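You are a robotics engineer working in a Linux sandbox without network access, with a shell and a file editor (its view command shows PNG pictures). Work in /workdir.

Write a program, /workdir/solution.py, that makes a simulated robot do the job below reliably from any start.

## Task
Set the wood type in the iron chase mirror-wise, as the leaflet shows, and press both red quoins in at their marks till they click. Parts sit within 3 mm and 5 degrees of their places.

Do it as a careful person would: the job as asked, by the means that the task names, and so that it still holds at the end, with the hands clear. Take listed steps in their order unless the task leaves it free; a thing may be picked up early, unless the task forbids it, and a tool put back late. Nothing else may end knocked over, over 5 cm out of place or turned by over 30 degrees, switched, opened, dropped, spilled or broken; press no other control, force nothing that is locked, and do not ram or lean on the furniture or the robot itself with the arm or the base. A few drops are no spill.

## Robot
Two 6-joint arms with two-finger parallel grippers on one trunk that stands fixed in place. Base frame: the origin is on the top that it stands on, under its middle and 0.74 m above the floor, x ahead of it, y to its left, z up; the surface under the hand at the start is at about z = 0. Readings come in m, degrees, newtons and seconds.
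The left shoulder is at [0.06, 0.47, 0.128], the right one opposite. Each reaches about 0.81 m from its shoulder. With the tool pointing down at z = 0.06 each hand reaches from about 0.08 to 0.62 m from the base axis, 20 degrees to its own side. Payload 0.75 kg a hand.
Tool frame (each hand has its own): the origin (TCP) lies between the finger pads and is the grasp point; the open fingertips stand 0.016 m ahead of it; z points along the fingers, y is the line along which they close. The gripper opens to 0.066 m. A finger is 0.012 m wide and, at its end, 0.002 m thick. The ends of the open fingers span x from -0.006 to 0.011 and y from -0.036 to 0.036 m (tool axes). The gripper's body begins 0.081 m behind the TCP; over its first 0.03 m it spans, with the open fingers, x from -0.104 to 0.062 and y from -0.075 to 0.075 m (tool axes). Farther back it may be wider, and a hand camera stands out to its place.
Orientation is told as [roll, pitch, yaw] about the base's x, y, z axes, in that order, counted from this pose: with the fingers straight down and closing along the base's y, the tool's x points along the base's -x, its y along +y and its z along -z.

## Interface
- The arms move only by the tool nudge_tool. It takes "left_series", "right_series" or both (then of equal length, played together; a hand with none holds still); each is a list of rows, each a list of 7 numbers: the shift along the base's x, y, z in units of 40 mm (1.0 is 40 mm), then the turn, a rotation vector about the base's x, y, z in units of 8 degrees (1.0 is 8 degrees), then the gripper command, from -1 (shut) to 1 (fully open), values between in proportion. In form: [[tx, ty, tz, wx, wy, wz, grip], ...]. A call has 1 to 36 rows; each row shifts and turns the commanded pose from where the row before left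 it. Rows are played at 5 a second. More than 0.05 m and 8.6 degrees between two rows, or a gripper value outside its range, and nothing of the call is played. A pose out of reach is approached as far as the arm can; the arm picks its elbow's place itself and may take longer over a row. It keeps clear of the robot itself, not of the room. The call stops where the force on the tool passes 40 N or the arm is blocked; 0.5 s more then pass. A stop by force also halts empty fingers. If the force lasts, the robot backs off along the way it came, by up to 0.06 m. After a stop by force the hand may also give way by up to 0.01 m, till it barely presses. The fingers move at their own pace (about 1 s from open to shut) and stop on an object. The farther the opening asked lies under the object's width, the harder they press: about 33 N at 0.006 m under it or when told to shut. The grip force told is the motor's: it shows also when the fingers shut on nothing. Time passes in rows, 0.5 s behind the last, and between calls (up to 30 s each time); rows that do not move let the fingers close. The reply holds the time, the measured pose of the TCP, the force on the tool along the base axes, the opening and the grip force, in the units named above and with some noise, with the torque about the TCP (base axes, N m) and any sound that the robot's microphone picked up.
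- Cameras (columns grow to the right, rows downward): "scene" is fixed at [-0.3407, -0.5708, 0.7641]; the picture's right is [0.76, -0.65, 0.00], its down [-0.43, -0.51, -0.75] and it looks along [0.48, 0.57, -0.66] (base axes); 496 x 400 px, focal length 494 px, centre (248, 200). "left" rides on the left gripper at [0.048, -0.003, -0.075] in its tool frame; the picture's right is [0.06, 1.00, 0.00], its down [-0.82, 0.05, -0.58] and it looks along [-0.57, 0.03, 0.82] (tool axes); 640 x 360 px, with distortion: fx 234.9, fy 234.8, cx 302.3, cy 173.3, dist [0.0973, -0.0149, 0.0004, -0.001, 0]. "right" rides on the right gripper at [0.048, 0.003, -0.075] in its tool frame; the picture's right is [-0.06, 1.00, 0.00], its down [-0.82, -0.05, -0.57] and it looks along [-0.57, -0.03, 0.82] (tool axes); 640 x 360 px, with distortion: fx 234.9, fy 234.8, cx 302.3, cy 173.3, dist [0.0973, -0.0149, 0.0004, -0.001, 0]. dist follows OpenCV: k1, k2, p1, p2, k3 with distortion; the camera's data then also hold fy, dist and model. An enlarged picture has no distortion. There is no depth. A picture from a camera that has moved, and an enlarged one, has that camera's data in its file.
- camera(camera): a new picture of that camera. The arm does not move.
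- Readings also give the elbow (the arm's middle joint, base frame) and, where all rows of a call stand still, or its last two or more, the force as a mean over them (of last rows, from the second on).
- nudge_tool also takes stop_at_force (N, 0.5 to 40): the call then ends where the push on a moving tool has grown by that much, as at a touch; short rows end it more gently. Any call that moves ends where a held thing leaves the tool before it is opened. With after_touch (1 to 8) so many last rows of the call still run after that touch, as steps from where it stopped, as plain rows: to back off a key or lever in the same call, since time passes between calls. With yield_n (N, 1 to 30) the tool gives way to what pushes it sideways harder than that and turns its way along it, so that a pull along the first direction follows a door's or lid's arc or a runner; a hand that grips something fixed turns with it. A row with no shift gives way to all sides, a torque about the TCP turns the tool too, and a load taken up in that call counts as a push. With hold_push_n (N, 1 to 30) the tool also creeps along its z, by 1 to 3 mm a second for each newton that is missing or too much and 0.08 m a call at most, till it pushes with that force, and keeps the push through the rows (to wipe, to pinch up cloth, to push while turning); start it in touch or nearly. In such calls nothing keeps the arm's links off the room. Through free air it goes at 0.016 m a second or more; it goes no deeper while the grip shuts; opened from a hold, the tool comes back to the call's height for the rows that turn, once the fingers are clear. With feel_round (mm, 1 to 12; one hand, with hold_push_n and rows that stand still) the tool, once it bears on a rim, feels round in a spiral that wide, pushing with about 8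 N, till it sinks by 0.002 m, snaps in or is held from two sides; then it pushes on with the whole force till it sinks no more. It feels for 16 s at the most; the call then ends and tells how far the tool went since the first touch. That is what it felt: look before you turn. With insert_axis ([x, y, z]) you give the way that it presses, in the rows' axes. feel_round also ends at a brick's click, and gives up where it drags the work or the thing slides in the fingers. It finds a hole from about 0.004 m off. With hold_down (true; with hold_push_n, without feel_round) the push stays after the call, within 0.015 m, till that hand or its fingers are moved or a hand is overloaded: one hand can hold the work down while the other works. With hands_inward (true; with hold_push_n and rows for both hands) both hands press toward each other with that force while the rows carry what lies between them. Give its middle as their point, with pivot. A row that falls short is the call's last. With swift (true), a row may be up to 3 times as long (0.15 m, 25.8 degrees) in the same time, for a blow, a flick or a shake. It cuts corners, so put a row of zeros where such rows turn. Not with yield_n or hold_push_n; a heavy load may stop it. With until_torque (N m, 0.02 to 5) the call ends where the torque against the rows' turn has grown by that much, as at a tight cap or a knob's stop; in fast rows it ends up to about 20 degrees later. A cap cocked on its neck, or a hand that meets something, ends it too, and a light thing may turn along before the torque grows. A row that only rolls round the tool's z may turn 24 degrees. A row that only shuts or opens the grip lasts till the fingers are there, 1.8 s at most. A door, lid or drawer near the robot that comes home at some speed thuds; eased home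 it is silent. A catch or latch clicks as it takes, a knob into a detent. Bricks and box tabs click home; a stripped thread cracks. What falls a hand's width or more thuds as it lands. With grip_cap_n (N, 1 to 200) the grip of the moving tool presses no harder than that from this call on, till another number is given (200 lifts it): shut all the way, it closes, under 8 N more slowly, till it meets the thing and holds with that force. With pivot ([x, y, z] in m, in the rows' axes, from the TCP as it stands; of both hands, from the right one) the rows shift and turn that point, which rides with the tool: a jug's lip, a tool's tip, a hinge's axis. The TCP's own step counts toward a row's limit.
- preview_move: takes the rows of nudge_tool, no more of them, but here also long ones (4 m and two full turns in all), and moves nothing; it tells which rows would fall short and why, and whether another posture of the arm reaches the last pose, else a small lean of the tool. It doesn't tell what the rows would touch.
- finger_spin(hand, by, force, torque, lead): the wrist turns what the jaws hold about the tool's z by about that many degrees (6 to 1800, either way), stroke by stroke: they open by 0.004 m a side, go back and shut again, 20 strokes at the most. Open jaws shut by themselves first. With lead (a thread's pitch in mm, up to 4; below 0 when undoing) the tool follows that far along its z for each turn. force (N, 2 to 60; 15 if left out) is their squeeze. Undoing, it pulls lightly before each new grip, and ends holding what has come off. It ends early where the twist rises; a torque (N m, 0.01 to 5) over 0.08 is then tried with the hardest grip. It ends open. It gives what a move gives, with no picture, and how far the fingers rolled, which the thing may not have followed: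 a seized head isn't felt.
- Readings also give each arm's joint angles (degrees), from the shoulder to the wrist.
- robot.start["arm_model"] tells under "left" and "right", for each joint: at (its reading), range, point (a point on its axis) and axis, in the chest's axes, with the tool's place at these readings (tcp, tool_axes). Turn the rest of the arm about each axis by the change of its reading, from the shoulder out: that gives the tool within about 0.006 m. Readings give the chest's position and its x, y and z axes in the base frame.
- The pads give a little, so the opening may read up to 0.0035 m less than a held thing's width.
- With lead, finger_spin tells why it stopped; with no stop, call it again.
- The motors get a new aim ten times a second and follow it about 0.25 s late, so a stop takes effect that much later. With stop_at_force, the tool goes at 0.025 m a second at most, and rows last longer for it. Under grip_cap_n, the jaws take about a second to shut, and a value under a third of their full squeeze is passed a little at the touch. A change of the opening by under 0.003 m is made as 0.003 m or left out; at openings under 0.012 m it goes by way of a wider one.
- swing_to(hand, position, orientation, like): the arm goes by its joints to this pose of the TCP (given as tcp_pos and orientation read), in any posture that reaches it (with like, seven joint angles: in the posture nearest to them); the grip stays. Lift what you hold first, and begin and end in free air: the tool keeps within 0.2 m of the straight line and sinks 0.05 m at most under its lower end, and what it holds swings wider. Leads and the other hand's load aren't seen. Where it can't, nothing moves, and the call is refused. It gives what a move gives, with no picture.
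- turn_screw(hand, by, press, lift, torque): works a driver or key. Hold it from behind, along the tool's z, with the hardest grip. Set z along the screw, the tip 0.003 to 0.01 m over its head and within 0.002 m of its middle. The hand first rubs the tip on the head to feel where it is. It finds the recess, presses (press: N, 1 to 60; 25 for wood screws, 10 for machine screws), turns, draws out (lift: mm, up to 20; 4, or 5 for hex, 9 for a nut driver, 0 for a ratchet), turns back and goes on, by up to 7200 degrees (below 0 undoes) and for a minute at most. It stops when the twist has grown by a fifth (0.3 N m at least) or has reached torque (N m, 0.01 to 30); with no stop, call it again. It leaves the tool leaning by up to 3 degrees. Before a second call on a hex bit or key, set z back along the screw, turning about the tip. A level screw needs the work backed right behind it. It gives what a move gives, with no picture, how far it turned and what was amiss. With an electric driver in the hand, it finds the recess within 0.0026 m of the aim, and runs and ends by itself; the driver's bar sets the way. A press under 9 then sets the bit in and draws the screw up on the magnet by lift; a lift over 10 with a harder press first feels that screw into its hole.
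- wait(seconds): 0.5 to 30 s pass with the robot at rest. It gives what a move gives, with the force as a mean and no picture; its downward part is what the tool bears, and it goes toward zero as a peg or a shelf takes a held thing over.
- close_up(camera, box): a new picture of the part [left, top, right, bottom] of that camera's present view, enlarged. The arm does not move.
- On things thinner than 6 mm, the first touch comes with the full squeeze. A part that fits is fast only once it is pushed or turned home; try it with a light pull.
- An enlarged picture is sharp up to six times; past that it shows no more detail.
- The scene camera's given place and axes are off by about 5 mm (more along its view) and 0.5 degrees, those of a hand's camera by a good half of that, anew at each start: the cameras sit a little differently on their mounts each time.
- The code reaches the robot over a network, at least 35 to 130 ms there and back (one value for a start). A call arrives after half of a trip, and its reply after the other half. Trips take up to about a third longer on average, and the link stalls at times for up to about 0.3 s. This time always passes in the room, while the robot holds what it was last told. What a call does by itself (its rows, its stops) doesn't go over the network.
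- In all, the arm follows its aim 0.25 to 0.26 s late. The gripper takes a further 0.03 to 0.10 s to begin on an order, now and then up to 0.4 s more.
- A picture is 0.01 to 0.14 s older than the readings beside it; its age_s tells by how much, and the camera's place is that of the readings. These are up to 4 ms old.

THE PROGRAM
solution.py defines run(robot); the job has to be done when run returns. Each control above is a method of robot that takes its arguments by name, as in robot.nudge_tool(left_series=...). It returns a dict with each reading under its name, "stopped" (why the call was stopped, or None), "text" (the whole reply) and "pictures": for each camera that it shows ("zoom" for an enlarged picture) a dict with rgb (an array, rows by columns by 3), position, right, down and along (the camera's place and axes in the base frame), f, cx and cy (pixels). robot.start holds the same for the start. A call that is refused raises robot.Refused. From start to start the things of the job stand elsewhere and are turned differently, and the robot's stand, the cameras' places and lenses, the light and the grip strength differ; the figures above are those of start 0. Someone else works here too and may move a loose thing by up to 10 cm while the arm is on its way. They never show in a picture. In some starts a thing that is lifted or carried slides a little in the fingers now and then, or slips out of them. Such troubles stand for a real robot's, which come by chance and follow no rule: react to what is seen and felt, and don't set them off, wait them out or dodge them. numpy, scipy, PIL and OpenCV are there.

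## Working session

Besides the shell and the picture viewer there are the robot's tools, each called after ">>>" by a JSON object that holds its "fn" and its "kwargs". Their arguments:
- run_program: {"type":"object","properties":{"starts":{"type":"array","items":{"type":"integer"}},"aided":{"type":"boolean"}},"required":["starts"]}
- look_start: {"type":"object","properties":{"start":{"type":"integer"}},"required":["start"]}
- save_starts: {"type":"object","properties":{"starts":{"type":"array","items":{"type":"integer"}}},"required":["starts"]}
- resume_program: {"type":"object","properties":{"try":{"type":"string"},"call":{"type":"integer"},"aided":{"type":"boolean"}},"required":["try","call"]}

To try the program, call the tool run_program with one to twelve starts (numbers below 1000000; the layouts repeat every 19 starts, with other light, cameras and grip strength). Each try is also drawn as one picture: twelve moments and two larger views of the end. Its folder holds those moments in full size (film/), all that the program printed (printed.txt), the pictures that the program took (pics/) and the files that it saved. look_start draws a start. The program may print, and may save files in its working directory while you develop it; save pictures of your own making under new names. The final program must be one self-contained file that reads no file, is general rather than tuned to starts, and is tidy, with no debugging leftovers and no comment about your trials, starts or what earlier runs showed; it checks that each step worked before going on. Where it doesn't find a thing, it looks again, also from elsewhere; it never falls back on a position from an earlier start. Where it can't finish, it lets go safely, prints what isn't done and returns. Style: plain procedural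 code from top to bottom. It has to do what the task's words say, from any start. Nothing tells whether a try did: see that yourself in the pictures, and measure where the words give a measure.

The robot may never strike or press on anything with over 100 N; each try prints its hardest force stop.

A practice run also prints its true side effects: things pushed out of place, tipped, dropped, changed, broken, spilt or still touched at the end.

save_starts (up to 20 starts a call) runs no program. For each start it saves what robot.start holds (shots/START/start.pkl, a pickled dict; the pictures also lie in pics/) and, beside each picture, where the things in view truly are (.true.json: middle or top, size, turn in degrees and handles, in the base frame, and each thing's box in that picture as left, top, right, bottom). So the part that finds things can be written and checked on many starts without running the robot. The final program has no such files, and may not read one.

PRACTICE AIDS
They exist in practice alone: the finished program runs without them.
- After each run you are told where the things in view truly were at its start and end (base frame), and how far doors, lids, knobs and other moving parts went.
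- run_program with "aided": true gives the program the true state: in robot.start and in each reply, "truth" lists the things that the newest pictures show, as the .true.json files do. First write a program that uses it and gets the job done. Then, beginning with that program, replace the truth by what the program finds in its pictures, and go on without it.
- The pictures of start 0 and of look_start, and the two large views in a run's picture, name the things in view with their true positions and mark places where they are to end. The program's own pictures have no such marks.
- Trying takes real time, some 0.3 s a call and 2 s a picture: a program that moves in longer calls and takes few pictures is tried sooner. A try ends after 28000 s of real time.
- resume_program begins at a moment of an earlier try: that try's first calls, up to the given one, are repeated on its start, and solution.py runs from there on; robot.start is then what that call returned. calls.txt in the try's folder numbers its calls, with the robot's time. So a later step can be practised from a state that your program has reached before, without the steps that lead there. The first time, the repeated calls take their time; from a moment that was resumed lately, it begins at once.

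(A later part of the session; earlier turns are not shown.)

```bash
cd /workdir && cat src/c_see.py src/d_chase.py
```

```text
# ---------------------------------------------------------------- pictures

# One finger of the shut hand: a pointed prism, and the bow behind it.
FINGER = ([(4.97, 0, 0), (4.97, 1.94, 0), (-4.97, 0, 0), (-4.97, 1.94, 0),
           (16.8, 6, 60), (16.8, 28.9, 60), (-31.9, 7.6, 75), (-31.9, 35.7, 75)],
          [(16, 5.5, 54), (16, 24, 54), (26, 7, 61), (26, 24, 61), (27, 8, 74), (27, 24, 74),
           (18, 8, 84), (18, 30, 84), (-30, 8, 80), (-30, 30, 80)])
FINGER_EDGES = np.array([[(4.97, 1.84, 0), (13.1, 20.46, 41.35)], [(-4.97, -0.1, 0), (-28.77, 6.6, 66.35)],
                         [(4.97, -0.1, 0), (-4.97, -0.1, 0)]])



def tones(rgb):
    """Lightness, warmth and greenness, on a scale that depends little on the light."""
    return np.log(rgb + np.float32(50)) @ np.float32([(16.7, 35, -17.5), (16.7, 0, 35), (16.7, -35, -17.5)])


def told_camera(picture):
    T = shift(*np.array(picture['position']) * 1000)
    T[:3, :3] = Rotation.from_matrix(np.array([picture[k] for k in ('right', 'down', 'along')]).T).as_matrix()
    return T


def project(view, points):
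    """Pixels of points that are given in the camera's frame."""
    depth = np.maximum(points[..., 2], 1.0)
    x, y = points[..., 0] / depth, points[..., 1] / depth
    k1, k2, p1, p2 = view.dist[:4]
    r = np.minimum(x * x + y * y, 4.0)
    swell = 1 + k1 * r + k2 * r * r
    x, y = x * swell + 2 * p1 * x * y + p2 * (r + 2 * x * x), y * swell + p1 * (r + 2 * y * y) + 2 * p2 * x * y
    return np.stack([x, y], -1) * view.focal + view.centre


def finger_mask(view, arm):
    mask = np.zeros(view.rgb.shape[:2], np.uint8)
    margin = int(1.6 * view.focal[0] / 100) + 1
    for side in (1, -1):
        for hull in FINGER:
            corners = (np.array(hull) + Y * arm.width / 2) * (1, side, 1)
            lines = corners[:, None] + np.linspace(0, 1, 12)[:, None, None, None] * (corners - corners[:, None])
            pixels = project(view, apply(inv(arm.mount), lines.reshape(-1, 3)))
            cv2.fillConvexPoly(mask, cv2.convexHull(pixels.clip(-5000, 5000).astype(np.int32)), 1)
    return cv2.dilate(mask, cv2.getStructuringElement(cv2.MORPH_ELLIPSE, (2 * margin + 1,) * 2)) > 0


def new_view(arm, picture):
    """A picture with its camera; one that is enlarged more than twice is shrunk to that."""
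    shrink = min(1.0, 480 / picture['f'])
    rgb = cv2.resize(picture['rgb'], None, fx=shrink, fy=shrink, interpolation=cv2.INTER_AREA)
    view = Record(rgb=rgb, dist=picture.get('dist', (0, 0, 0, 0)), arm=arm,
                  focal=np.array([picture['f'], picture.get('fy', picture['f'])]) * shrink,
                  centre=np.array([picture['cx'], picture['cy']]) * shrink - 0.5)
    view.q = joints_for(arm, told_camera(picture) @ inv(arm.told_mount) @ inv(TIPS))
    view.hand = hand_at(arm, view.q)
    view.camera = view.hand @ arm.mount
    view.tones = tones(rgb)
    view.covered = finger_mask(view, arm)
    return view


def look(arm, around=None):
    """A picture from the hand's camera, enlarged round these points if any are given."""
    if around is None:
        view = arm.lens = new_view(arm, arm.robot.camera(camera=arm.name)['pictures'][arm.name])
    else:
        pixels = project(arm.lens, apply(inv(arm.hand @ arm.mount), around))
        size = np.array(arm.lens.rgb.shape[1::-1])
        half = size / 2 * np.clip((np.ptp(pixels, axis=0) / size).max(), 1 / 4, 1)
        middle = np.clip((pixels.min(0) + pixels.max(0)) / 2, half, size - half)
        box = [float(v) for v in (*middle - half, *middle + half)]
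        view = new_view(arm, arm.robot.close_up(camera=arm.name, box=box)['pictures']['zoom'])
    arm.q, arm.hand = view.q, view.hand
    return view


# ---------------------------------------------------------------- edge models
# A model has a bevel, solids (convex, as planes) that hide things, and marks: points on its edges,
# each with the edge's direction and the normals of the two faces that meet there.
# Where it gleams, the rim of its upper face shows more clearly than its outline.

TRUENESS = 0.2          # how far a model's edges may be from the true ones


def rect(x0, x1, y0, y1):
    return [(x0, y0), (x1, y0), (x1, y1), (x0, y1)]


def new_model(solids, marks, bevel=0, gleams=False, **more):
    return Record(solids=solids, marks=marks, bevel=bevel, gleams=gleams, **more)


def moved(T, solid):
    normals = solid[:, :3] @ T[:3, :3].T
    return np.c_[normals, solid[:, 3] + normals @ T[:3, 3]]


def prism(outline, low, high, T=np.eye(4)):
    """A solid from an anticlockwise outline, with its upper, lower and upright edges."""
    outline = np.array(outline, float)
    side = np.roll(outline, -1, 0) - outline
    normals = np.c_[side[:, 1], -side[:, 0], 0 * side[:, 0]] / np.linalg.norm(side, axis=1)[:, None]
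    foot, top = (np.c_[outline, np.full(len(outline), z)] for z in (low, high))
    up = np.tile(Z, (len(outline), 1))
    solid = np.r_[np.c_[normals, (normals * foot).sum(1)], [(0, 0, 1, high), (0, 0, -1, -low)]]
    edges = np.array([np.stack([top, np.roll(top, -1, 0), normals, up], 1),
                      np.stack([foot, np.roll(foot, -1, 0), normals, -up], 1),
                      np.stack([foot, top, normals, np.roll(normals, 1, 0)], 1)]) @ T[:3, :3].T
    edges[:, :, :2] += T[:3, 3]
    return moved(T, solid), edges


def marks_on(edges, step):
    marks = []
    for start, end, one, other in edges:
        length = np.linalg.norm(end - start)
        count = max(1, round(length / step))
        marks += [(start + (k + 0.5) / count * (end - start), (end - start) / length, one, other)
                  for k in range(count)]
    return np.array(marks)


def hidden(points, eye, solids):
    result = np.zeros(len(points), bool)
    for solid in solids:
        here = points @ solid[:, :3].T - solid[:, 3] + 0.1
        there = solid[:, :3] @ eye - solid[:, 3] + 0.1
        crossing = here / np.where(here == there, 1, here - there)
        enters = np.where((here > 0) & (there <= 0), crossing, 0).max(1)
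        leaves = np.where((here <= 0) & (there > 0), crossing, 1).min(1)
        result |= (enters < leaves) & ~((here > 0) & (there > 0)).any(1)
    return result


def in_sight(view, points):
    """Which points (base frame) fall into the picture, clear of the fingers."""
    local = apply(inv(view.camera), points)
    pixels = project(view, local)
    inside = ((local[..., 2] > 20) & (np.hypot(local[..., 0], local[..., 1]) < 1.6 * local[..., 2])
              & (pixels > 3).all(-1) & (pixels < np.array(view.rgb.shape[1::-1]) - 4).all(-1))
    u, v = pixels[inside].astype(int).T
    inside[inside] = ~view.covered[v, u]
    return inside


def visible_marks(view, model, T, others=()):
    """The marks that the view shows, each moved to where the eye sees its bevelled edge."""
    eye = apply(inv(T), view.camera[:3, 3])
    marks = model.marks[in_sight(view, apply(T, model.marks[:, 0]))]
    toward = (eye - marks[:, 0]) / np.linalg.norm(eye - marks[:, 0], axis=1)[:, None]
    facing = (toward[:, None] * marks[:, 2:]).sum(2)
    shown = ((facing.max(1) > 0.05) & ~hidden(marks[:, 0], eye, model.solids)
             & ~hidden(apply(T, marks[:, 0]), view.camera[:3, 3], others))
    share = np.where(facing.min(1) > 0, 0.5, abs(facing[:, 0]) > abs(facing[:, 1]))
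    upward = marks[:, 2:] @ T[2, :3] * model.gleams
    share = np.where(upward.max(1) > 0.7, upward.argmax(1), share)[:, None]
    marks[:, 0] -= model.bevel * (share * marks[:, 2] + (1 - share) * marks[:, 3])
    return marks[shown]


def across(view, T, marks):
    """The marks' pixels and the directions across their edges in the picture."""
    local = inv(view.camera) @ T
    pixels = project(view, apply(local, marks[:, 0]))
    along = project(view, apply(local, marks[:, 0] + 0.1 * marks[:, 1])) - pixels
    return pixels, along[:, ::-1] * (1, -1) / (np.linalg.norm(along, axis=1)[:, None] + 1e-9)


def nearby_edges(view, pixels, normals, reach):
    """The four strongest edges across each pixel: how far off they lie, and how sure they are."""
    steps = np.arange(-reach - 1.5, reach + 1.6, 0.5)
    profile = 0
    for aside in (-2, -1, 0, 1, 2):
        at = ((pixels + aside * normals[:, ::-1] * (-1, 1))[:, None] + steps[:, None] * normals[:, None])
        profile += cv2.remap(view.tones, at.astype(np.float32), None, cv2.INTER_LINEAR,
                             borderMode=cv2.BORDER_REPLICATE) / 5
    slope = np.linalg.norm(profile[:, 2:] - profile[:, :-2], axis=2)
    before, here, after = slope[:, :-2], slope[:, 1:-1], slope[:, 2:]
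    place = steps[2:-2] + 0.25 * (after - before) / np.maximum(2 * here - after - before, 1e-6)
    power = np.where((here > before) & (here >= after), here, 0)
    best = np.argsort(-power, 1)[:, :4]
    return np.take_along_axis(place, best, 1), np.clip((np.take_along_axis(power, best, 1) - 0.9) / 2, 0, 1)


def fit(view, model, guess, spread, reaches=(8, 4, 2), others=(), start=None):
    """Lays the model's edges on the picture's, from a guess that may be off by the spread.

    Gives the pose, the share of the visible marks that found an edge, and the number of those.
    """
    z = np.zeros(spread.shape[1]) if start is None else start
    for reach in reaches:
        T = guess @ twist(spread @ z)
        marks = visible_marks(view, model, T, others)
        if len(marks) < 6:
            return Record(pose=T, share=0.0, hits=0.0, count=0.0, strain=0.0, marks=marks)
        pixels, normals = across(view, T, marks)
        places, power = nearby_edges(view, pixels, normals, reach)

        def drift(pose):
            return ((project(view, apply(inv(view.camera) @ pose, marks[:, 0])) - pixels) * normals).sum(1)

        J = np.stack([drift(T @ twist(0.01 * column)) * 100 for column in spread.T], 1)
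        scale = view.focal[0] / np.linalg.norm(apply(T, marks[:, 0]) - view.camera[:3, 3], axis=1).mean()
        for sigma in np.geomspace(0.6 * reach, max(1.1 if model.gleams else 0.5, 0.15 * reach, TRUENESS * scale), 6):
            gaps = places - drift(guess @ twist(spread @ z))[:, None]
            likely = power * np.exp(-0.5 * (gaps / sigma) ** 2)
            weights = likely / (likely.sum(1, keepdims=True) + 0.2) / (4 * sigma ** 2)
            z = z + np.linalg.solve(J.T @ (J * weights.sum(1)[:, None]) + np.eye(len(z)),
                                    J.T @ (weights * gaps).sum(1) - z)
    hit = likely.max(1)
    clear = np.where(model.gleams & ((marks[:, 2:] @ T[2, :3]).max(1) < 0.7), 0.2, 1)
    return Record(pose=guess @ twist(spread @ z), share=hit @ clear / clear.sum(), hits=hit @ clear,
                  count=clear.sum(), strain=z @ z, marks=marks, hit=hit)


def merit(found):
    return found.hits - 0.4 * found.count - found.strain


def edge_maps(image, blur):
    """For eight directions: how near each pixel is to an edge that runs across that direction."""
    image = cv2.GaussianBlur(tones(image), (0, 0), 0.8)
    slopes = np.array([cv2.Sobel(image, -1, 1, 0), cv2.Sobel(image, -1, 0, 1)]) / 8
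    gx, gy = np.take_along_axis(slopes, (slopes ** 2).sum(0).argmax(2)[None, ..., None], 3)[..., 0]
    power, angle = np.clip((np.hypot(gx, gy) - 0.6) / 1.8, 0, 1), np.arctan2(gy, gx)
    disc = cv2.getStructuringElement(cv2.MORPH_ELLIPSE, (2 * int(blur / 2) + 1,) * 2)
    return np.array([cv2.GaussianBlur(cv2.dilate(power * np.cos(angle - k * np.pi / 8) ** 16, disc), (0, 0), 0.6 * blur)
                     for k in range(8)])


def direction_index(normals):
    return np.round(np.arctan2(normals[..., 1], normals[..., 0]) / np.pi * 8).astype(int) % 8


def search(view, model, guess, spread, blur=6, others=()):
    """Like fit, for a rough guess: tries thousands of poses and fits the most promising ones."""
    marks = visible_marks(view, model, guess, others)
    marks = marks[::max(1, len(marks) // 150)]
    if len(marks) < 6:
        return fit(view, model, guess, spread, others=others)
    maps = np.where(view.covered, 0.15, edge_maps(view.rgb, blur))
    maps = np.pad(maps, ((0, 0), (1, 1), (1, 1)), constant_values=0.15)
    draws = np.random.default_rng(0).normal(size=(4000, spread.shape[1])) * 1.1
    steps = draws @ spread.T
    points = np.einsum('kij,nj->kni', Rotation.from_rotvec(steps[:, 3:]).as_matrix(), marks[:, 0]) + steps[:, None, :3]
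    pixels = project(view, apply(inv(view.camera) @ guess, points)) + 1.5
    u, v = pixels.clip(0, np.array(maps.shape[:0:-1]) - 1).astype(int).transpose(2, 0, 1)
    scores = maps[direction_index(across(view, guess, marks)[1]), v, u].mean(1)
    fits = [fit(view, model, guess, spread, (2 * blur, 8, 4, 2), others, draws[k]) for k in np.argsort(-scores)[:6]]
    return max(fits, key=merit)


def from_above(view, box, height, step):
    """The picture laid flat on the level plane at this height, and where it shows that plane."""
    x, y = np.meshgrid(np.arange(box[0], box[1], step), np.arange(box[2], box[3], step))
    points = np.stack([x, y, np.full(x.shape, height)], -1)
    pixels = project(view, apply(inv(view.camera), points)).astype(np.float32)
    return cv2.remap(view.rgb, pixels, None, cv2.INTER_LINEAR).astype(np.float32), in_sight(view, points)


# ---------------------------------------------------------------- the chase

FLOOR = 12.0                    # its floor above the table
DEPTH, BREADTH, WALL = 61.2, 86.45, 10.0        # half its inside, and the height of its walls
LUG_END, LUG_HEIGHT, MARK = -52.5, 6.7, 45.1


def chase_model():
    solids = [prism(outline, -1, WALL)[0] for outline in (
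        rect(DEPTH, 77.5, -102.65, 102.65), rect(-77.5, -DEPTH - 1.6, -102.65, 102.65),
        rect(-77.5, 77.5, BREADTH, 102.65), rect(-77.5, 77.5, -102.65, -BREADTH))]
    inner = prism(rect(-DEPTH, DEPTH, -BREADTH, BREADTH), 0, WALL)[1]
    inner[:, :, 2] *= -1
    inner[0, 3, :2, 0] -= 1.6
    outer = prism(rect(-77.5, 77.5, -102.65, 102.65), 0, WALL)[1]
    for edges in (inner, outer):
        edges[1, :, 3] = edges[1, :, 2]
    plate, rim = prism(rect(-82.5, 82.5, -120, 120), -FLOOR, 0)
    solids.append(plate)
    edges = [*inner[:2], *outer[:2], *rim[:2]]
    for y in (-71.3, -18.8, 18.8, 71.3):
        lug, corners = prism(rect(-DEPTH, LUG_END, y - 3.8, y + 3.8), 0, LUG_HEIGHT)
        solids.append(lug)
        edges.append(corners[1, :3])
    for y in (-45.35, 45.35):
        edges.append(prism([(-74.1, y + 5.33), (-74.1, y - 5.33), (-64.5, y)], WALL - 1, WALL + 0.1)[1][0])
    return new_model(solids, marks_on(np.concatenate(edges), 3))


CHASE = chase_model()
REST = (5, 280, 150)
STATIONS = ((-12, 170, 45), (6, 170, 45), (42, 170, 45), (24, 170, -45), (54, 170, -45), (90, 170, -45),
            (78, 290, -90), (84, 320, -90), (72, 350, 0), (54, 380, -90), (48, 470, -90), (42, 470, -90),
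            (42, 470, 45), (42, 470, 90), (24, 380, 0), (6, 380, 45), (12, 320, 0), (-10, 380, -90))


def upright(x, y, z, yaw):
    return shift(x, y, z) @ turn(Z * yaw)


def station(arm, bearing, radius, height, roll=0):
    """A hand pose in the arm's own terms: degrees toward the middle, distance, height, degrees of roll."""
    angle = -arm.side * bearing * DEG
    return upright(arm.shoulder[0] + radius * np.cos(angle), arm.shoulder[1] + radius * np.sin(angle),
                   height, angle + np.pi + arm.side * roll * DEG)


def calibrate_camera(arm):
    """Finds how the camera sits on the hand, from the outline of the fingers."""
    for bearing in (5, -15, 25):
        move(arm, station(arm, bearing, 280, 150))
        view = look(arm)
        view.covered[:] = False
        edges = [((start + Y * arm.width / 2) * (1, side, 1), (end + Y * arm.width / 2) * (1, side, 1), Z, X)
                 for side in (1, -1) for start, end in FINGER_EDGES]
        fingers = new_model([], marks_on(edges, 0.7))
        found = search(view, fingers, view.hand, carried(arm.mount, sigmas(2.5, 2.5, 3, 0.6, 0.6, 0.6)))
        if found.share > 0.8:
            arm.mount = inv(found.pose) @ view.camera
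            return
    raise Trouble('the %s camera does not show its fingers' % arm.name)


def spot_chase(view):
    """The likeliest pose of the chase in a wide view: a dark frame on a lighter table."""
    box, step = (120, 480, -330, 330), 4
    image, seen = from_above(view, box, FLOOR + WALL, step)
    if seen.sum() < 2000:
        return 0, None
    dark = np.clip(1.4 - 2 * image.mean(2) / np.percentile(image[seen], 65), -0.5, 0.7) * seen
    x, y = np.meshgrid(*[np.arange(-42, 43) * step] * 2)
    best = (0, None)
    for yaw in np.arange(-28, 29, 4) * DEG:
        along, aside = x * np.cos(yaw) + y * np.sin(yaw), y * np.cos(yaw) - x * np.sin(yaw)
        outside = np.maximum(abs(along) - DEPTH, abs(aside) - BREADTH)
        frame = (abs(outside - 8) < 8) * 1.0 - (abs(outside - 44) < 8) * 0.7
        scores = cv2.filter2D(dark, -1, frame, borderType=cv2.BORDER_CONSTANT)
        row, column = np.unravel_index(scores.argmax(), scores.shape)
        if scores.max() > best[0]:
            best = scores.max(), upright(box[0] + column * step, box[2] + row * step, FLOOR, yaw)
    return best


def sight_chase(job, view, guess, doubt):
    """Fits the chase in a view whose own pose may be off by doubt (mm), and learns from that."""
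    spread = carried(inv(guess) @ view.hand, sigmas(1, 1, 1, 0.25, 0.25, 0.25) * doubt)
    found = search(view, CHASE, guess, spread)
    if found.share < 0.6 or len(found.marks) < 250:
        return False
    if not job.sightings:
        job.chase = upright(*found.pose[:2, 3], FLOOR, heading(found.pose))
    job.sightings.append((view.arm, view.q, inv(view.hand) @ found.pose))
    solve_offsets(job)
    return True


def find_chase(job):
    spots = sorted(((*spot_chase(view), view) for view in job.views), key=lambda spot: -spot[0])
    return any(score > 0 and sight_chase(job, view, guess, 9) for score, guess, view in spots[:6])


def solve_offsets(job):
    """The errors of the joint readings and the chase's pose that best explain all sightings of it."""
    def misses(x):
        chase = upright(x[0], x[1], FLOOR, x[2] * DEG)
        result = []
        for arm, q, seen in job.sightings:
            offset = x[3:9] if arm.side > 0 else x[9:]
            hand = tool_at(arm, q + offset * DEG) @ TIPS
            result.append(untwist(inv(hand) @ chase @ inv(seen)) / np.diag(sigmas(0.6, 0.6, 0.6, 0.2, 0.2, 0.2)))
        return np.array(result)

    x = np.r_[job.chase[:2, 3], heading(job.chase) / DEG, job.arms[0].offset / DEG, job.arms[1].offset / DEG]
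    prior = np.diag(np.r_[0, 0, 0, np.full(12, 1 / 1.5 ** 2)])
    for trust in (1e4, 1e2, 12, 12):
        miss = misses(x)
        J = np.stack([(misses(x + 0.01 * unit) - miss).ravel() * 100 for unit in np.eye(len(x))], 1)
        weights = np.repeat(1 / (1 + (miss ** 2).sum(1) / trust), 6)
        x -= np.linalg.solve(J.T @ (J * weights[:, None]) + prior, J.T @ (weights * miss.ravel()) + prior @ x)
    job.chase = upright(x[0], x[1], FLOOR, x[2] * DEG)
    for arm, offset in zip(job.arms, (x[3:9], x[9:])):
        arm.offset = offset * DEG
        arm.hand = hand_at(arm, arm.q)
    for view in job.views:
        view.hand = hand_at(view.arm, view.q)
        view.camera = view.hand @ view.arm.mount


def calibrate_arm(job, arm):
    """Looks at the chase from several sides to learn how the joint readings err."""
    line = job.chase[:3, 3] - arm.shoulder
    distance, bearing = np.hypot(*line[:2]), -arm.side * np.arctan2(line[1], line[0]) / DEG
    count = 0
    for short, aside, height, roll in ((60, 0, 170, 0), (170, 8, 160, -25), (90, -8, 130, 45), (30, 3, 120, 110),
                                       (20, 0, 110, -100), (0, 0, 90, -25), (110, 0, 120, 10), (40, 5, 140, -50)):
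        hand = station(arm, bearing + aside, min(distance - short, 530), height, roll)
        line = hand[:3, 3] - job.chase[:3, 3]
        lean = np.cross(Z, line / np.linalg.norm(line)) * 0.6
        hand[:3, :3] = turn(lean)[:3, :3] @ hand[:3, :3]
        if within_reach(arm, hand):
            move(arm, hand)
            count += sight_chase(job, look(arm), job.chase, 3 if count else 11)
    move(arm, station(arm, *REST))
    if count < 3:
        raise Trouble('the %s camera does not make out the chase' % arm.name)


def survey(arm, aside=0):
    """Wide views that together show the arm's half of the table."""
    views = []
    for bearing, radius, roll in STATIONS:
        move(arm, station(arm, bearing + aside, radius, 180, roll), 200)
        views.append(look(arm))
    move(arm, station(arm, *REST))
    return views
```

```bash
cd /workdir && cat src/e_parts.py
```

```text
# ---------------------------------------------------------------- the parts

# Each letter's block width, then the loops of its raised face as seen from above, in tenths of a mm.
LETTERS = {
    '&': (35.7, '94 181 48 199 18 201 -12 199 -42 192 -60 184 -80 169 -98 139 -101 119 -100 99 -94 80 -78 55 '
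                '-33 19 -62 -31 -87 -4 -118 19 -164 -29 -143 -46 -125 -63 -102 -100 -159 -197 -47 -198 -33 -177 '
                '-13 -189 15 -199 40 -202 70 -201 99 -194 134 -173 158 -136 165 -87 162 -57 150 -24 136 -3 117 14 '
                '91 31 122 89 128 118 121 152 110 169',
          '53 -34 62 -61 64 -96 61 -121 55 -134 38 -143 23 -144 5 -134 -2 -123',
          '10 145 22 138 23 127 16 103 0 75 -12 91 -16 106 -16 121 -12 136 0 145'),
    'E': (22.4, '98 200 98 -200 -98 -200 -98 -123 2 -123 2 -31 -88 -31 -88 46 2 46 2 122 -93 122 -93 200'),
    'I': (13.8, '55 200 55 -200 -55 -200 -55 200'),
    'K': (33.5, '153 200 153 -200 37 -200 37 -13 -28 -200 -153 -200 -74 18 -140 200 -20 200 37 43 37 200'),
    'N': (32.4, '-148 201 -30 201 -30 10 23 201 148 201 148 -201 30 -201 30 -3 -28 -201 -148 -201'),
    'O': (30.9, '0 201 -42 199 -71 191 -99 178 -114 166 -127 150 -138 122 -141 87 -141 -87 -138 -122 -127 -150 '
                '-114 -166 -99 -178 -71 -191 -42 -199 0 -201 42 -199 71 -191 99 -178 114 -166 127 -150 138 -122 '
                '141 -87 141 87 138 122 127 150 114 166 99 178 71 191 42 199',
          '0 128 14 125 22 117 26 105 26 -105 22 -117 14 -125 0 -128 -14 -125 -22 -117 -26 -105 -26 105 -22 117 '
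          '-14 125'),
    'P': (27.9, '125 201 125 -201 23 -201 23 -42 -35 -42 -60 -37 -83 -28 -102 -12 -116 14 -124 48 -126 83 -121 123 '
                '-113 147 -101 169 -82 185 -59 195 -20 201',
          '23 127 23 31 -3 33 -16 40 -20 49 -23 74 -21 104 -15 118 -8 124'),
    'R': (29.5, '134 201 134 -201 23 -201 23 -18 -1 -20 -11 -23 -18 -37 -18 -201 -125 -201 -125 -38 -121 -23 '
                '-110 -5 -91 9 -110 24 -120 35 -128 53 -133 93 -130 123 -125 148 -117 166 -108 178 -91 190 -63 199 '
                '-38 201',
          '23 126 23 53 -9 54 -17 59 -24 73 -25 98 -21 118 -12 126'),
    'S': (26.3, '20 201 -15 200 -40 197 -76 181 -88 171 -101 150 -110 126 -114 84 -17 84 -17 113 -8 125 1 128 11 127 '
                '20 123 25 114 23 99 13 83 -68 16 -93 -9 -109 -34 -116 -58 -118 -83 -114 -118 -102 -156 -75 -185 '
                '-52 -195 -33 -200 17 -200 52 -194 75 -184 100 -160 112 -133 116 -113 117 -50 23 -50 22 -106 18 -120 '
                '10 -126 -5 -128 -14 -125 -23 -108 -22 -88 -13 -59 8 -37 85 26 108 58 116 87 116 117 104 155 95 167 '
                '77 184 45 197'),
    'T': (24.8, '-110 201 110 201 110 124 50 124 50 -201 -50 -201 -50 124 -110 124')}
BEVEL, TYPE_LENGTH, SHOULDER, TYPE_HEIGHT = 0.6, 42.0, 20.0, 23.0


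def new_kind(name, colour, size, solids, marks, half_turns, bevel=BEVEL):
    """A kind of part; it looks the same after a half turn about each of the given axes."""
    half = np.array(size) / 2
    middle = shift(z=half[2])
    outline = rect(-half[0], half[0], -half[1], half[1])
    return new_model(solids, marks, bevel, colour == 'grey', name=name, colour=colour, size=np.array(size),
                     middle=middle, box=prism(outline, 0, size[2])[0],
                     corners=np.array([(x, y, z) for x, y in outline for z in (0, size[2])]),
                     turns=[np.eye(4)] + [middle @ turn(axis * np.pi) @ inv(middle) for axis in half_turns])


def plain_kind(name, colour, width, length, height):
    solid, edges = prism(rect(-width / 2, width / 2, -length / 2, length / 2), 0, height)
    return new_kind(name, colour, (width, length, height), [solid], marks_on(np.concatenate(edges), 1), (Z, X, Y),
                    0.28 if colour == 'grey' else BEVEL)


def letter_kind(letter):
    width, *loops = LETTERS[letter]
    loops = [np.array(loop.split(), float).reshape(-1, 2) / 10 for loop in loops]
    face = np.concatenate([prism(loop, 0, TYPE_HEIGHT + BEVEL)[1][0] for loop in loops])
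    face[:, 2] = Z
    hull = cv2.approxPolyDP(cv2.convexHull(loops[0].astype(np.float32)), 0.3, True)[:, 0]
    body = plain_kind(letter, 'wood', width, TYPE_LENGTH, SHOULDER)
    return new_kind('letter ' + letter, 'wood', (width, TYPE_LENGTH, TYPE_HEIGHT),
                    body.solids + [prism(hull, SHOULDER, TYPE_HEIGHT)[0]], np.r_[body.marks, marks_on(face, 1)],
                    [Z] * (letter in 'IO'))


def quoin_kind():
    profile = [(-6.4, 0), (6.4, 0), (8, 6), (8, 21), (7, 22), (-7, 22), (-8, 21), (-8, 6)]
    solid, edges = prism(profile, -22, 22, turn(X * np.pi / 2))
    return new_kind('quoin', 'red', (16, 44, 22), [solid], marks_on(np.concatenate(edges), 1), [Z], 0)


TYPE = {letter: letter_kind(letter) for letter in LETTERS}
WIDE, NARROW = (plain_kind(name + ' spacer', 'grey', width, TYPE_LENGTH, 16)
                for name, width in (('wide', 25.5), ('narrow', 16.3)))
THIN, THICK = (plain_kind(name + ' reglet', 'wood', 171.8, width, 16) for name, width in (('thin', 8), ('thick', 13)))
QUOIN = quoin_kind()
KINDS = [*TYPE.values(), WIDE, NARROW, THIN, THICK, QUOIN]

# The rows of the forme from left to right, as the leaflet shows them from above.
FIRST_ROW = [TYPE['&'], WIDE, *(TYPE[letter] for letter in 'STOP')]
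SECOND_ROW = [NARROW, *(TYPE[letter] for letter in 'STNIRP')]


def middle_of(kind, pose):
    return (pose @ kind.middle)[:3, 3]


def grounded(kind, pose, level=0):
    """The pose moved up or down till the part touches this level."""
    return shift(z=level - apply(pose, kind.corners)[:, 2].min()) @ pose


def ways_to_lie(kind, tumbled):
    """The part standing on the origin: upright, and on those other faces that come into question."""
    turns = [0 * Y] + [Y * np.pi / 2] * (tumbled or kind is QUOIN)
    if tumbled:
        turns += [X * np.pi / 2] + [Y * np.pi] * (len(kind.turns) < 4)
        turns += [-Y * np.pi / 2, -X * np.pi / 2] * (len(kind.turns) < 2)
    return [grounded(kind, turn(vector) @ inv(kind.middle)) for vector in turns]


def looseness(kind, pose, level, height, tilt, yaw):
    """How far a part's pose may be off, told in the base's axes about the part's middle."""
    return carried(inv(pose) @ shift(*middle_of(kind, pose)), sigmas(level, level, height, tilt, tilt, yaw))


def fit_part(view, kind, guess, spread, others=(), reach=3.0):
    """Fits a part, seeking its edges up to reach (mm) from where they are guessed."""
    scale = view.focal[0] / np.linalg.norm(middle_of(kind, guess) - view.camera[:3, 3])
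    found = fit(view, kind, guess, spread, np.geomspace(max(4, reach * scale), max(2, 0.6 * scale), 4).round(), others)
    found.kind = kind
    return found


# ---------------------------------------------------------------- what else stands on the table

def column(radius, low, high, T):
    angles = np.arange(8) * np.pi / 4
    return prism(np.c_[np.cos(angles), np.sin(angles)] * radius * 1.05, low, high, T)[0]


def leaflet_model():
    sheet = turn(Y * 30 * DEG) @ turn(-Y * np.pi / 2) @ turn(-Z * np.pi / 2)
    edges = np.concatenate([prism(outline, -1, 0, sheet)[1][0] for outline in (
        rect(-210, 210, 0, 297), [(-196, 26), (-83, 13), (-74, 87), (-185, 99)],
        [(-61, 38), (54, 26), (61, 100), (-53, 112)], rect(73, 196, 22, 106))])
    tent = prism([(0, 0), (297, 0), (148, 257)], -210, 210, turn(X * np.pi / 2))[0]
    return new_model([], marks_on(edges, 4), tent=tent)


LEAFLET = leaflet_model()
TRUNK = [column(43, 0, 50, np.eye(4)), column(24, 0, 500, shift(z=24) @ turn(-Y * 14 * DEG))] + [
    column(radius, 0, height, shift(60, y)) for y in (470, -470) for radius, height in ((96, 22), (62, 170))]


def grown(solids, margin):
    return [solid + (0, 0, 0, margin) for solid in solids]


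def find_leaflet(job):
    """Fits the leaflet, which stands behind the chase, in the views that show most of it."""
    guess = upright(job.chase[0, 3] + 240, job.chase[1, 3], 0, 0)
    views = sorted(job.views, key=lambda view: -len(visible_marks(view, LEAFLET, guess)))
    best = max((search(view, LEAFLET, guess, sigmas(16, 35, 1.5, 0.2, 0.5, 6), 8) for view in views[:6]), key=merit)
    job.leaflet = (moved(best.pose, LEAFLET.tent) if best.share > 0.5
                   else prism(rect(-10, 300, -300, 300), 0, 260, guess)[0])


def solids_of(parts):
    return [moved(part.pose, part.kind.box) for part in parts]


def part_points(kind):
    x, y = (np.linspace(-size / 2, size / 2, int(size / 12) + 2) for size in kind.size[:2])
    return np.stack(np.meshgrid(x, y, (0, kind.size[2])), -1).reshape(-1, 3)


def overlap(part, other):
    """Whether two parts would take up the same room."""
    return any((apply(inv(b.pose) @ a.pose, a.kind.middle[:3, 3] + (part_points(a.kind) - a.kind.middle[:3, 3])
                      * (1 - 6 / a.kind.size)) @ b.kind.box[:, :3].T < b.kind.box[:, 3]).all(1).any()
               for a, b in ((part, other), (other, part)))


def fixtures(job):
    return TRUNK + [job.leaflet] + [moved(job.chase, solid) for solid in CHASE.solids]


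# ---------------------------------------------------------------- finding the parts

PLANE = 12          # the height at which pictures are laid flat, above what the parts lie on


def bare(view, points, solids):
    """Which of these points the view shows with none of the solids before or behind them."""
    eye = view.camera[:3, 3]
    return ~hidden(eye + (points - eye) * (eye[2] / (eye[2] - points[:, 2:])), eye, solids)


def patches(view, known):
    """What a view shows that is neither bare table nor one of the known solids."""
    eye = view.camera[:3, 3]
    box = (max(eye[0] - 260, -34), min(eye[0] + 260, 620), max(eye[1] - 260, -620), min(eye[1] + 260, 620))
    image, seen = from_above(view, box, PLANE, 1)
    if seen.sum() < 5000:
        return []
    inner = cv2.erode(seen.astype(np.uint8), np.ones((9, 9))) > 0
    image = np.log(image + 8)
    image -= np.median(image[seen], axis=0)
    light = image.mean(2)
    warmth = image[..., 0] - image[..., 2]
    ground = cv2.medianBlur(np.clip(np.where(seen, light, 0) * 100 + 128, 0, 255).astype(np.uint8), 71) / 100 - 1.28
    masks = {'warm': seen & (warmth > 0.26) & (light > -1.7),
             'grey': cv2.erode(np.uint8(seen & (abs(warmth) < 0.13) & (light > ground + 0.12)), np.ones((7, 7))) > 0}
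    result = []
    for colour, mask in masks.items():
        points = np.c_[box[0] + columns, box[2] + rows, np.full(len(rows), PLANE)]
        free = bare(view, points, known)
        mask[rows[~free], columns[~free]] = False
        count, labels = cv2.connectedComponents(cv2.dilate(mask.astype(np.uint8), np.ones((9, 9))))
        for label in range(1, count):
            own = free & (labels[rows, columns] == label)
            if own.sum() < 60 or np.ptp(points[own], axis=0).max() > (100 if colour == 'grey' else 260):
                continue
            red, green, blue = image[rows[own], columns[own]].mean(0)
            cut = (~inner[labels == label]).mean()
            result.append(Record(view=view, points=points[own], size=own.sum(),
                                 colour=colour if colour == 'grey' else 'red' if red + blue > 2 * green + 0.35 else 'wood',
                                 rank=np.hypot(*(points[own].mean(0) - eye)[:2]) + 150 * (cut > 0) + 400 * cut
                                 + 1000 * (colour == 'grey')))
    return result


def match(view, kinds, points, level, fallen, others):
    """Fits of those kinds and poses of a part, lying on this level, that suit the picture round the given points.

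    The fallen kind may lie on any of its faces, and lean.
    """
    eye, middle = view.camera[:3, 3], np.round(points.mean(0))
    spots = cv2.convexHull(np.round((points - middle)[:, :2] / 2).clip(-99, 99).astype(np.int32) + 100)
    spots = 2 * (np.argwhere(cv2.fillConvexPoly(np.zeros((200, 200), np.uint8), spots, 1))[:, ::-1] - 100)
    size = abs(spots).max() + 110
    image, seen = from_above(view, (middle[0] - size, middle[0] + size, middle[1] - size, middle[1] + size),
                             level + PLANE, 1)
    maps = np.where(seen, edge_maps(image, 2.5) - 0.4, 0)
    guesses = []
    for kind in kinds:
        sparse = Record(**{**vars(kind), 'marks': kind.marks[::3]})
        for rest in ways_to_lie(kind, kind is fallen):
            tries = []
            for yaw in np.arange(0, 2 * np.pi, 6 / kind.size.max()):
                T = upright(middle[0], middle[1], level, yaw) @ rest
                marks = visible_marks(view, sparse, T)
                ends = apply(T, np.stack([marks[:, 0], marks[:, 0] + marks[:, 1]])) - eye
                flat = (eye + ends * (level + PLANE - eye[2]) / ends[..., 2:] - middle)[..., :2]
                u, v = (np.round(flat[0]).astype(int) + spots[:, None] + size).clip(0, 2 * size - 1).transpose(2, 0, 1)
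                scores = maps[direction_index((flat[1] - flat[0])[:, ::-1] * (1, -1)), v, u].sum(1)
                tries.append((scores.max(), yaw, shift(*spots[scores.argmax()]) @ T))
            _, yaw, _ = best = max(tries, key=lambda one: one[0])
            reverse = max((one for one in tries if np.cos(one[1] - yaw) < 0), key=lambda one: one[0])
            guesses += [(score, kind, T) for score, _, T in (best, reverse)]
    guesses.sort(key=lambda guess: -guess[0])
    return sorted((fit_part(view, kind, T, looseness(kind, T, 2.5, 2, 0.5, 4), others)
                   for rank, (_, kind, T) in enumerate(guesses) if rank < 10 or kind is fallen), key=merit)


def convincing(view, found):
    """Whether a fit lies on enough edges and, for a spacer, on a light grey face."""
    if found.share < 0.55 or found.hits < 1.2 * found.kind.size[:2].sum():
        return False
    if found.kind.colour != 'grey':
        return True
    middle = middle_of(found.kind, found.pose)
    face, table = (np.log(np.median(image[seen], axis=0) + 8) if seen.any() else np.zeros(3) for image, seen in (
        from_above(view, (middle[0] - half, middle[0] + half, middle[1] - half, middle[1] + half),
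                   apply(found.pose, found.kind.corners)[:, 2].max(), half / 12) for half in (6, 60)))
    return (face - table).mean() > 0.05 and np.ptp(face - table) < 0.13


def recognise(job, views, points, kinds, level, fallen):
    """The part that best explains what several views show at one spot, or None."""
    others = solids_of(job.parts)
    best, rivals = Record(merit=0), {}
    for guess in [found for view in views[:2] for found in match(view, kinds, points, level, fallen, others)[-4:]]:
        kind, pose = guess.kind, grounded(guess.kind, guess.pose, level)
        fits = [fit_part(view, kind, pose, looseness(kind, pose, 2.5, 1.5, 0.5, 2), others, 4) for view in views]
        total = sum(map(merit, fits))
        rivals[kind.name] = max(total, rivals.get(kind.name, total))
        good = [found for view, found in zip(views, fits) if convincing(view, found)]
        if good and total > best.merit:
            part = Record(kind=kind, pose=grounded(kind, good[0].pose, level), sure=False, slot=None,
                          merit=total, rivals=rivals, found=good[0])
            best = best if any(overlap(part, other) for other in job.parts) else part
    return best if best.merit > 0 else None


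def find_parts(job, views, fallen=None):
    """Adds the parts that these views show on the table and that are not yet known."""
    known = grown(fixtures(job), 9)
    waiting = sorted((patch for view in views for patch in patches(view, known)), key=lambda patch: patch.rank)
    while True:
        for patch in waiting:
            patch.points = patch.points[bare(patch.view, patch.points, grown(solids_of(job.parts), 7))]
        waiting = [patch for patch in waiting if len(patch.points) >= max(60, 0.25 * patch.size)]
        if not waiting:
            return
        first = waiting[0]
        alike = [first] + [patch for patch in waiting[1:] if patch.colour == first.colour
                           and np.linalg.norm(patch.points - first.points.mean(0), axis=1).min() < 14][:2]
        points = np.concatenate([patch.points for patch in alike])
        long = np.ptp(points, axis=0).max() > 60
        kinds = [kind for kind in KINDS if kind.colour == first.colour and (long or kind.size[0] < 60)]
        part = recognise(job, [patch.view for patch in alike], points, kinds, 0, fallen)
        if part:
            job.parts.append(part)
        else:
            for patch in alike[:2]:
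                patch.points = patch.points[:0]
```

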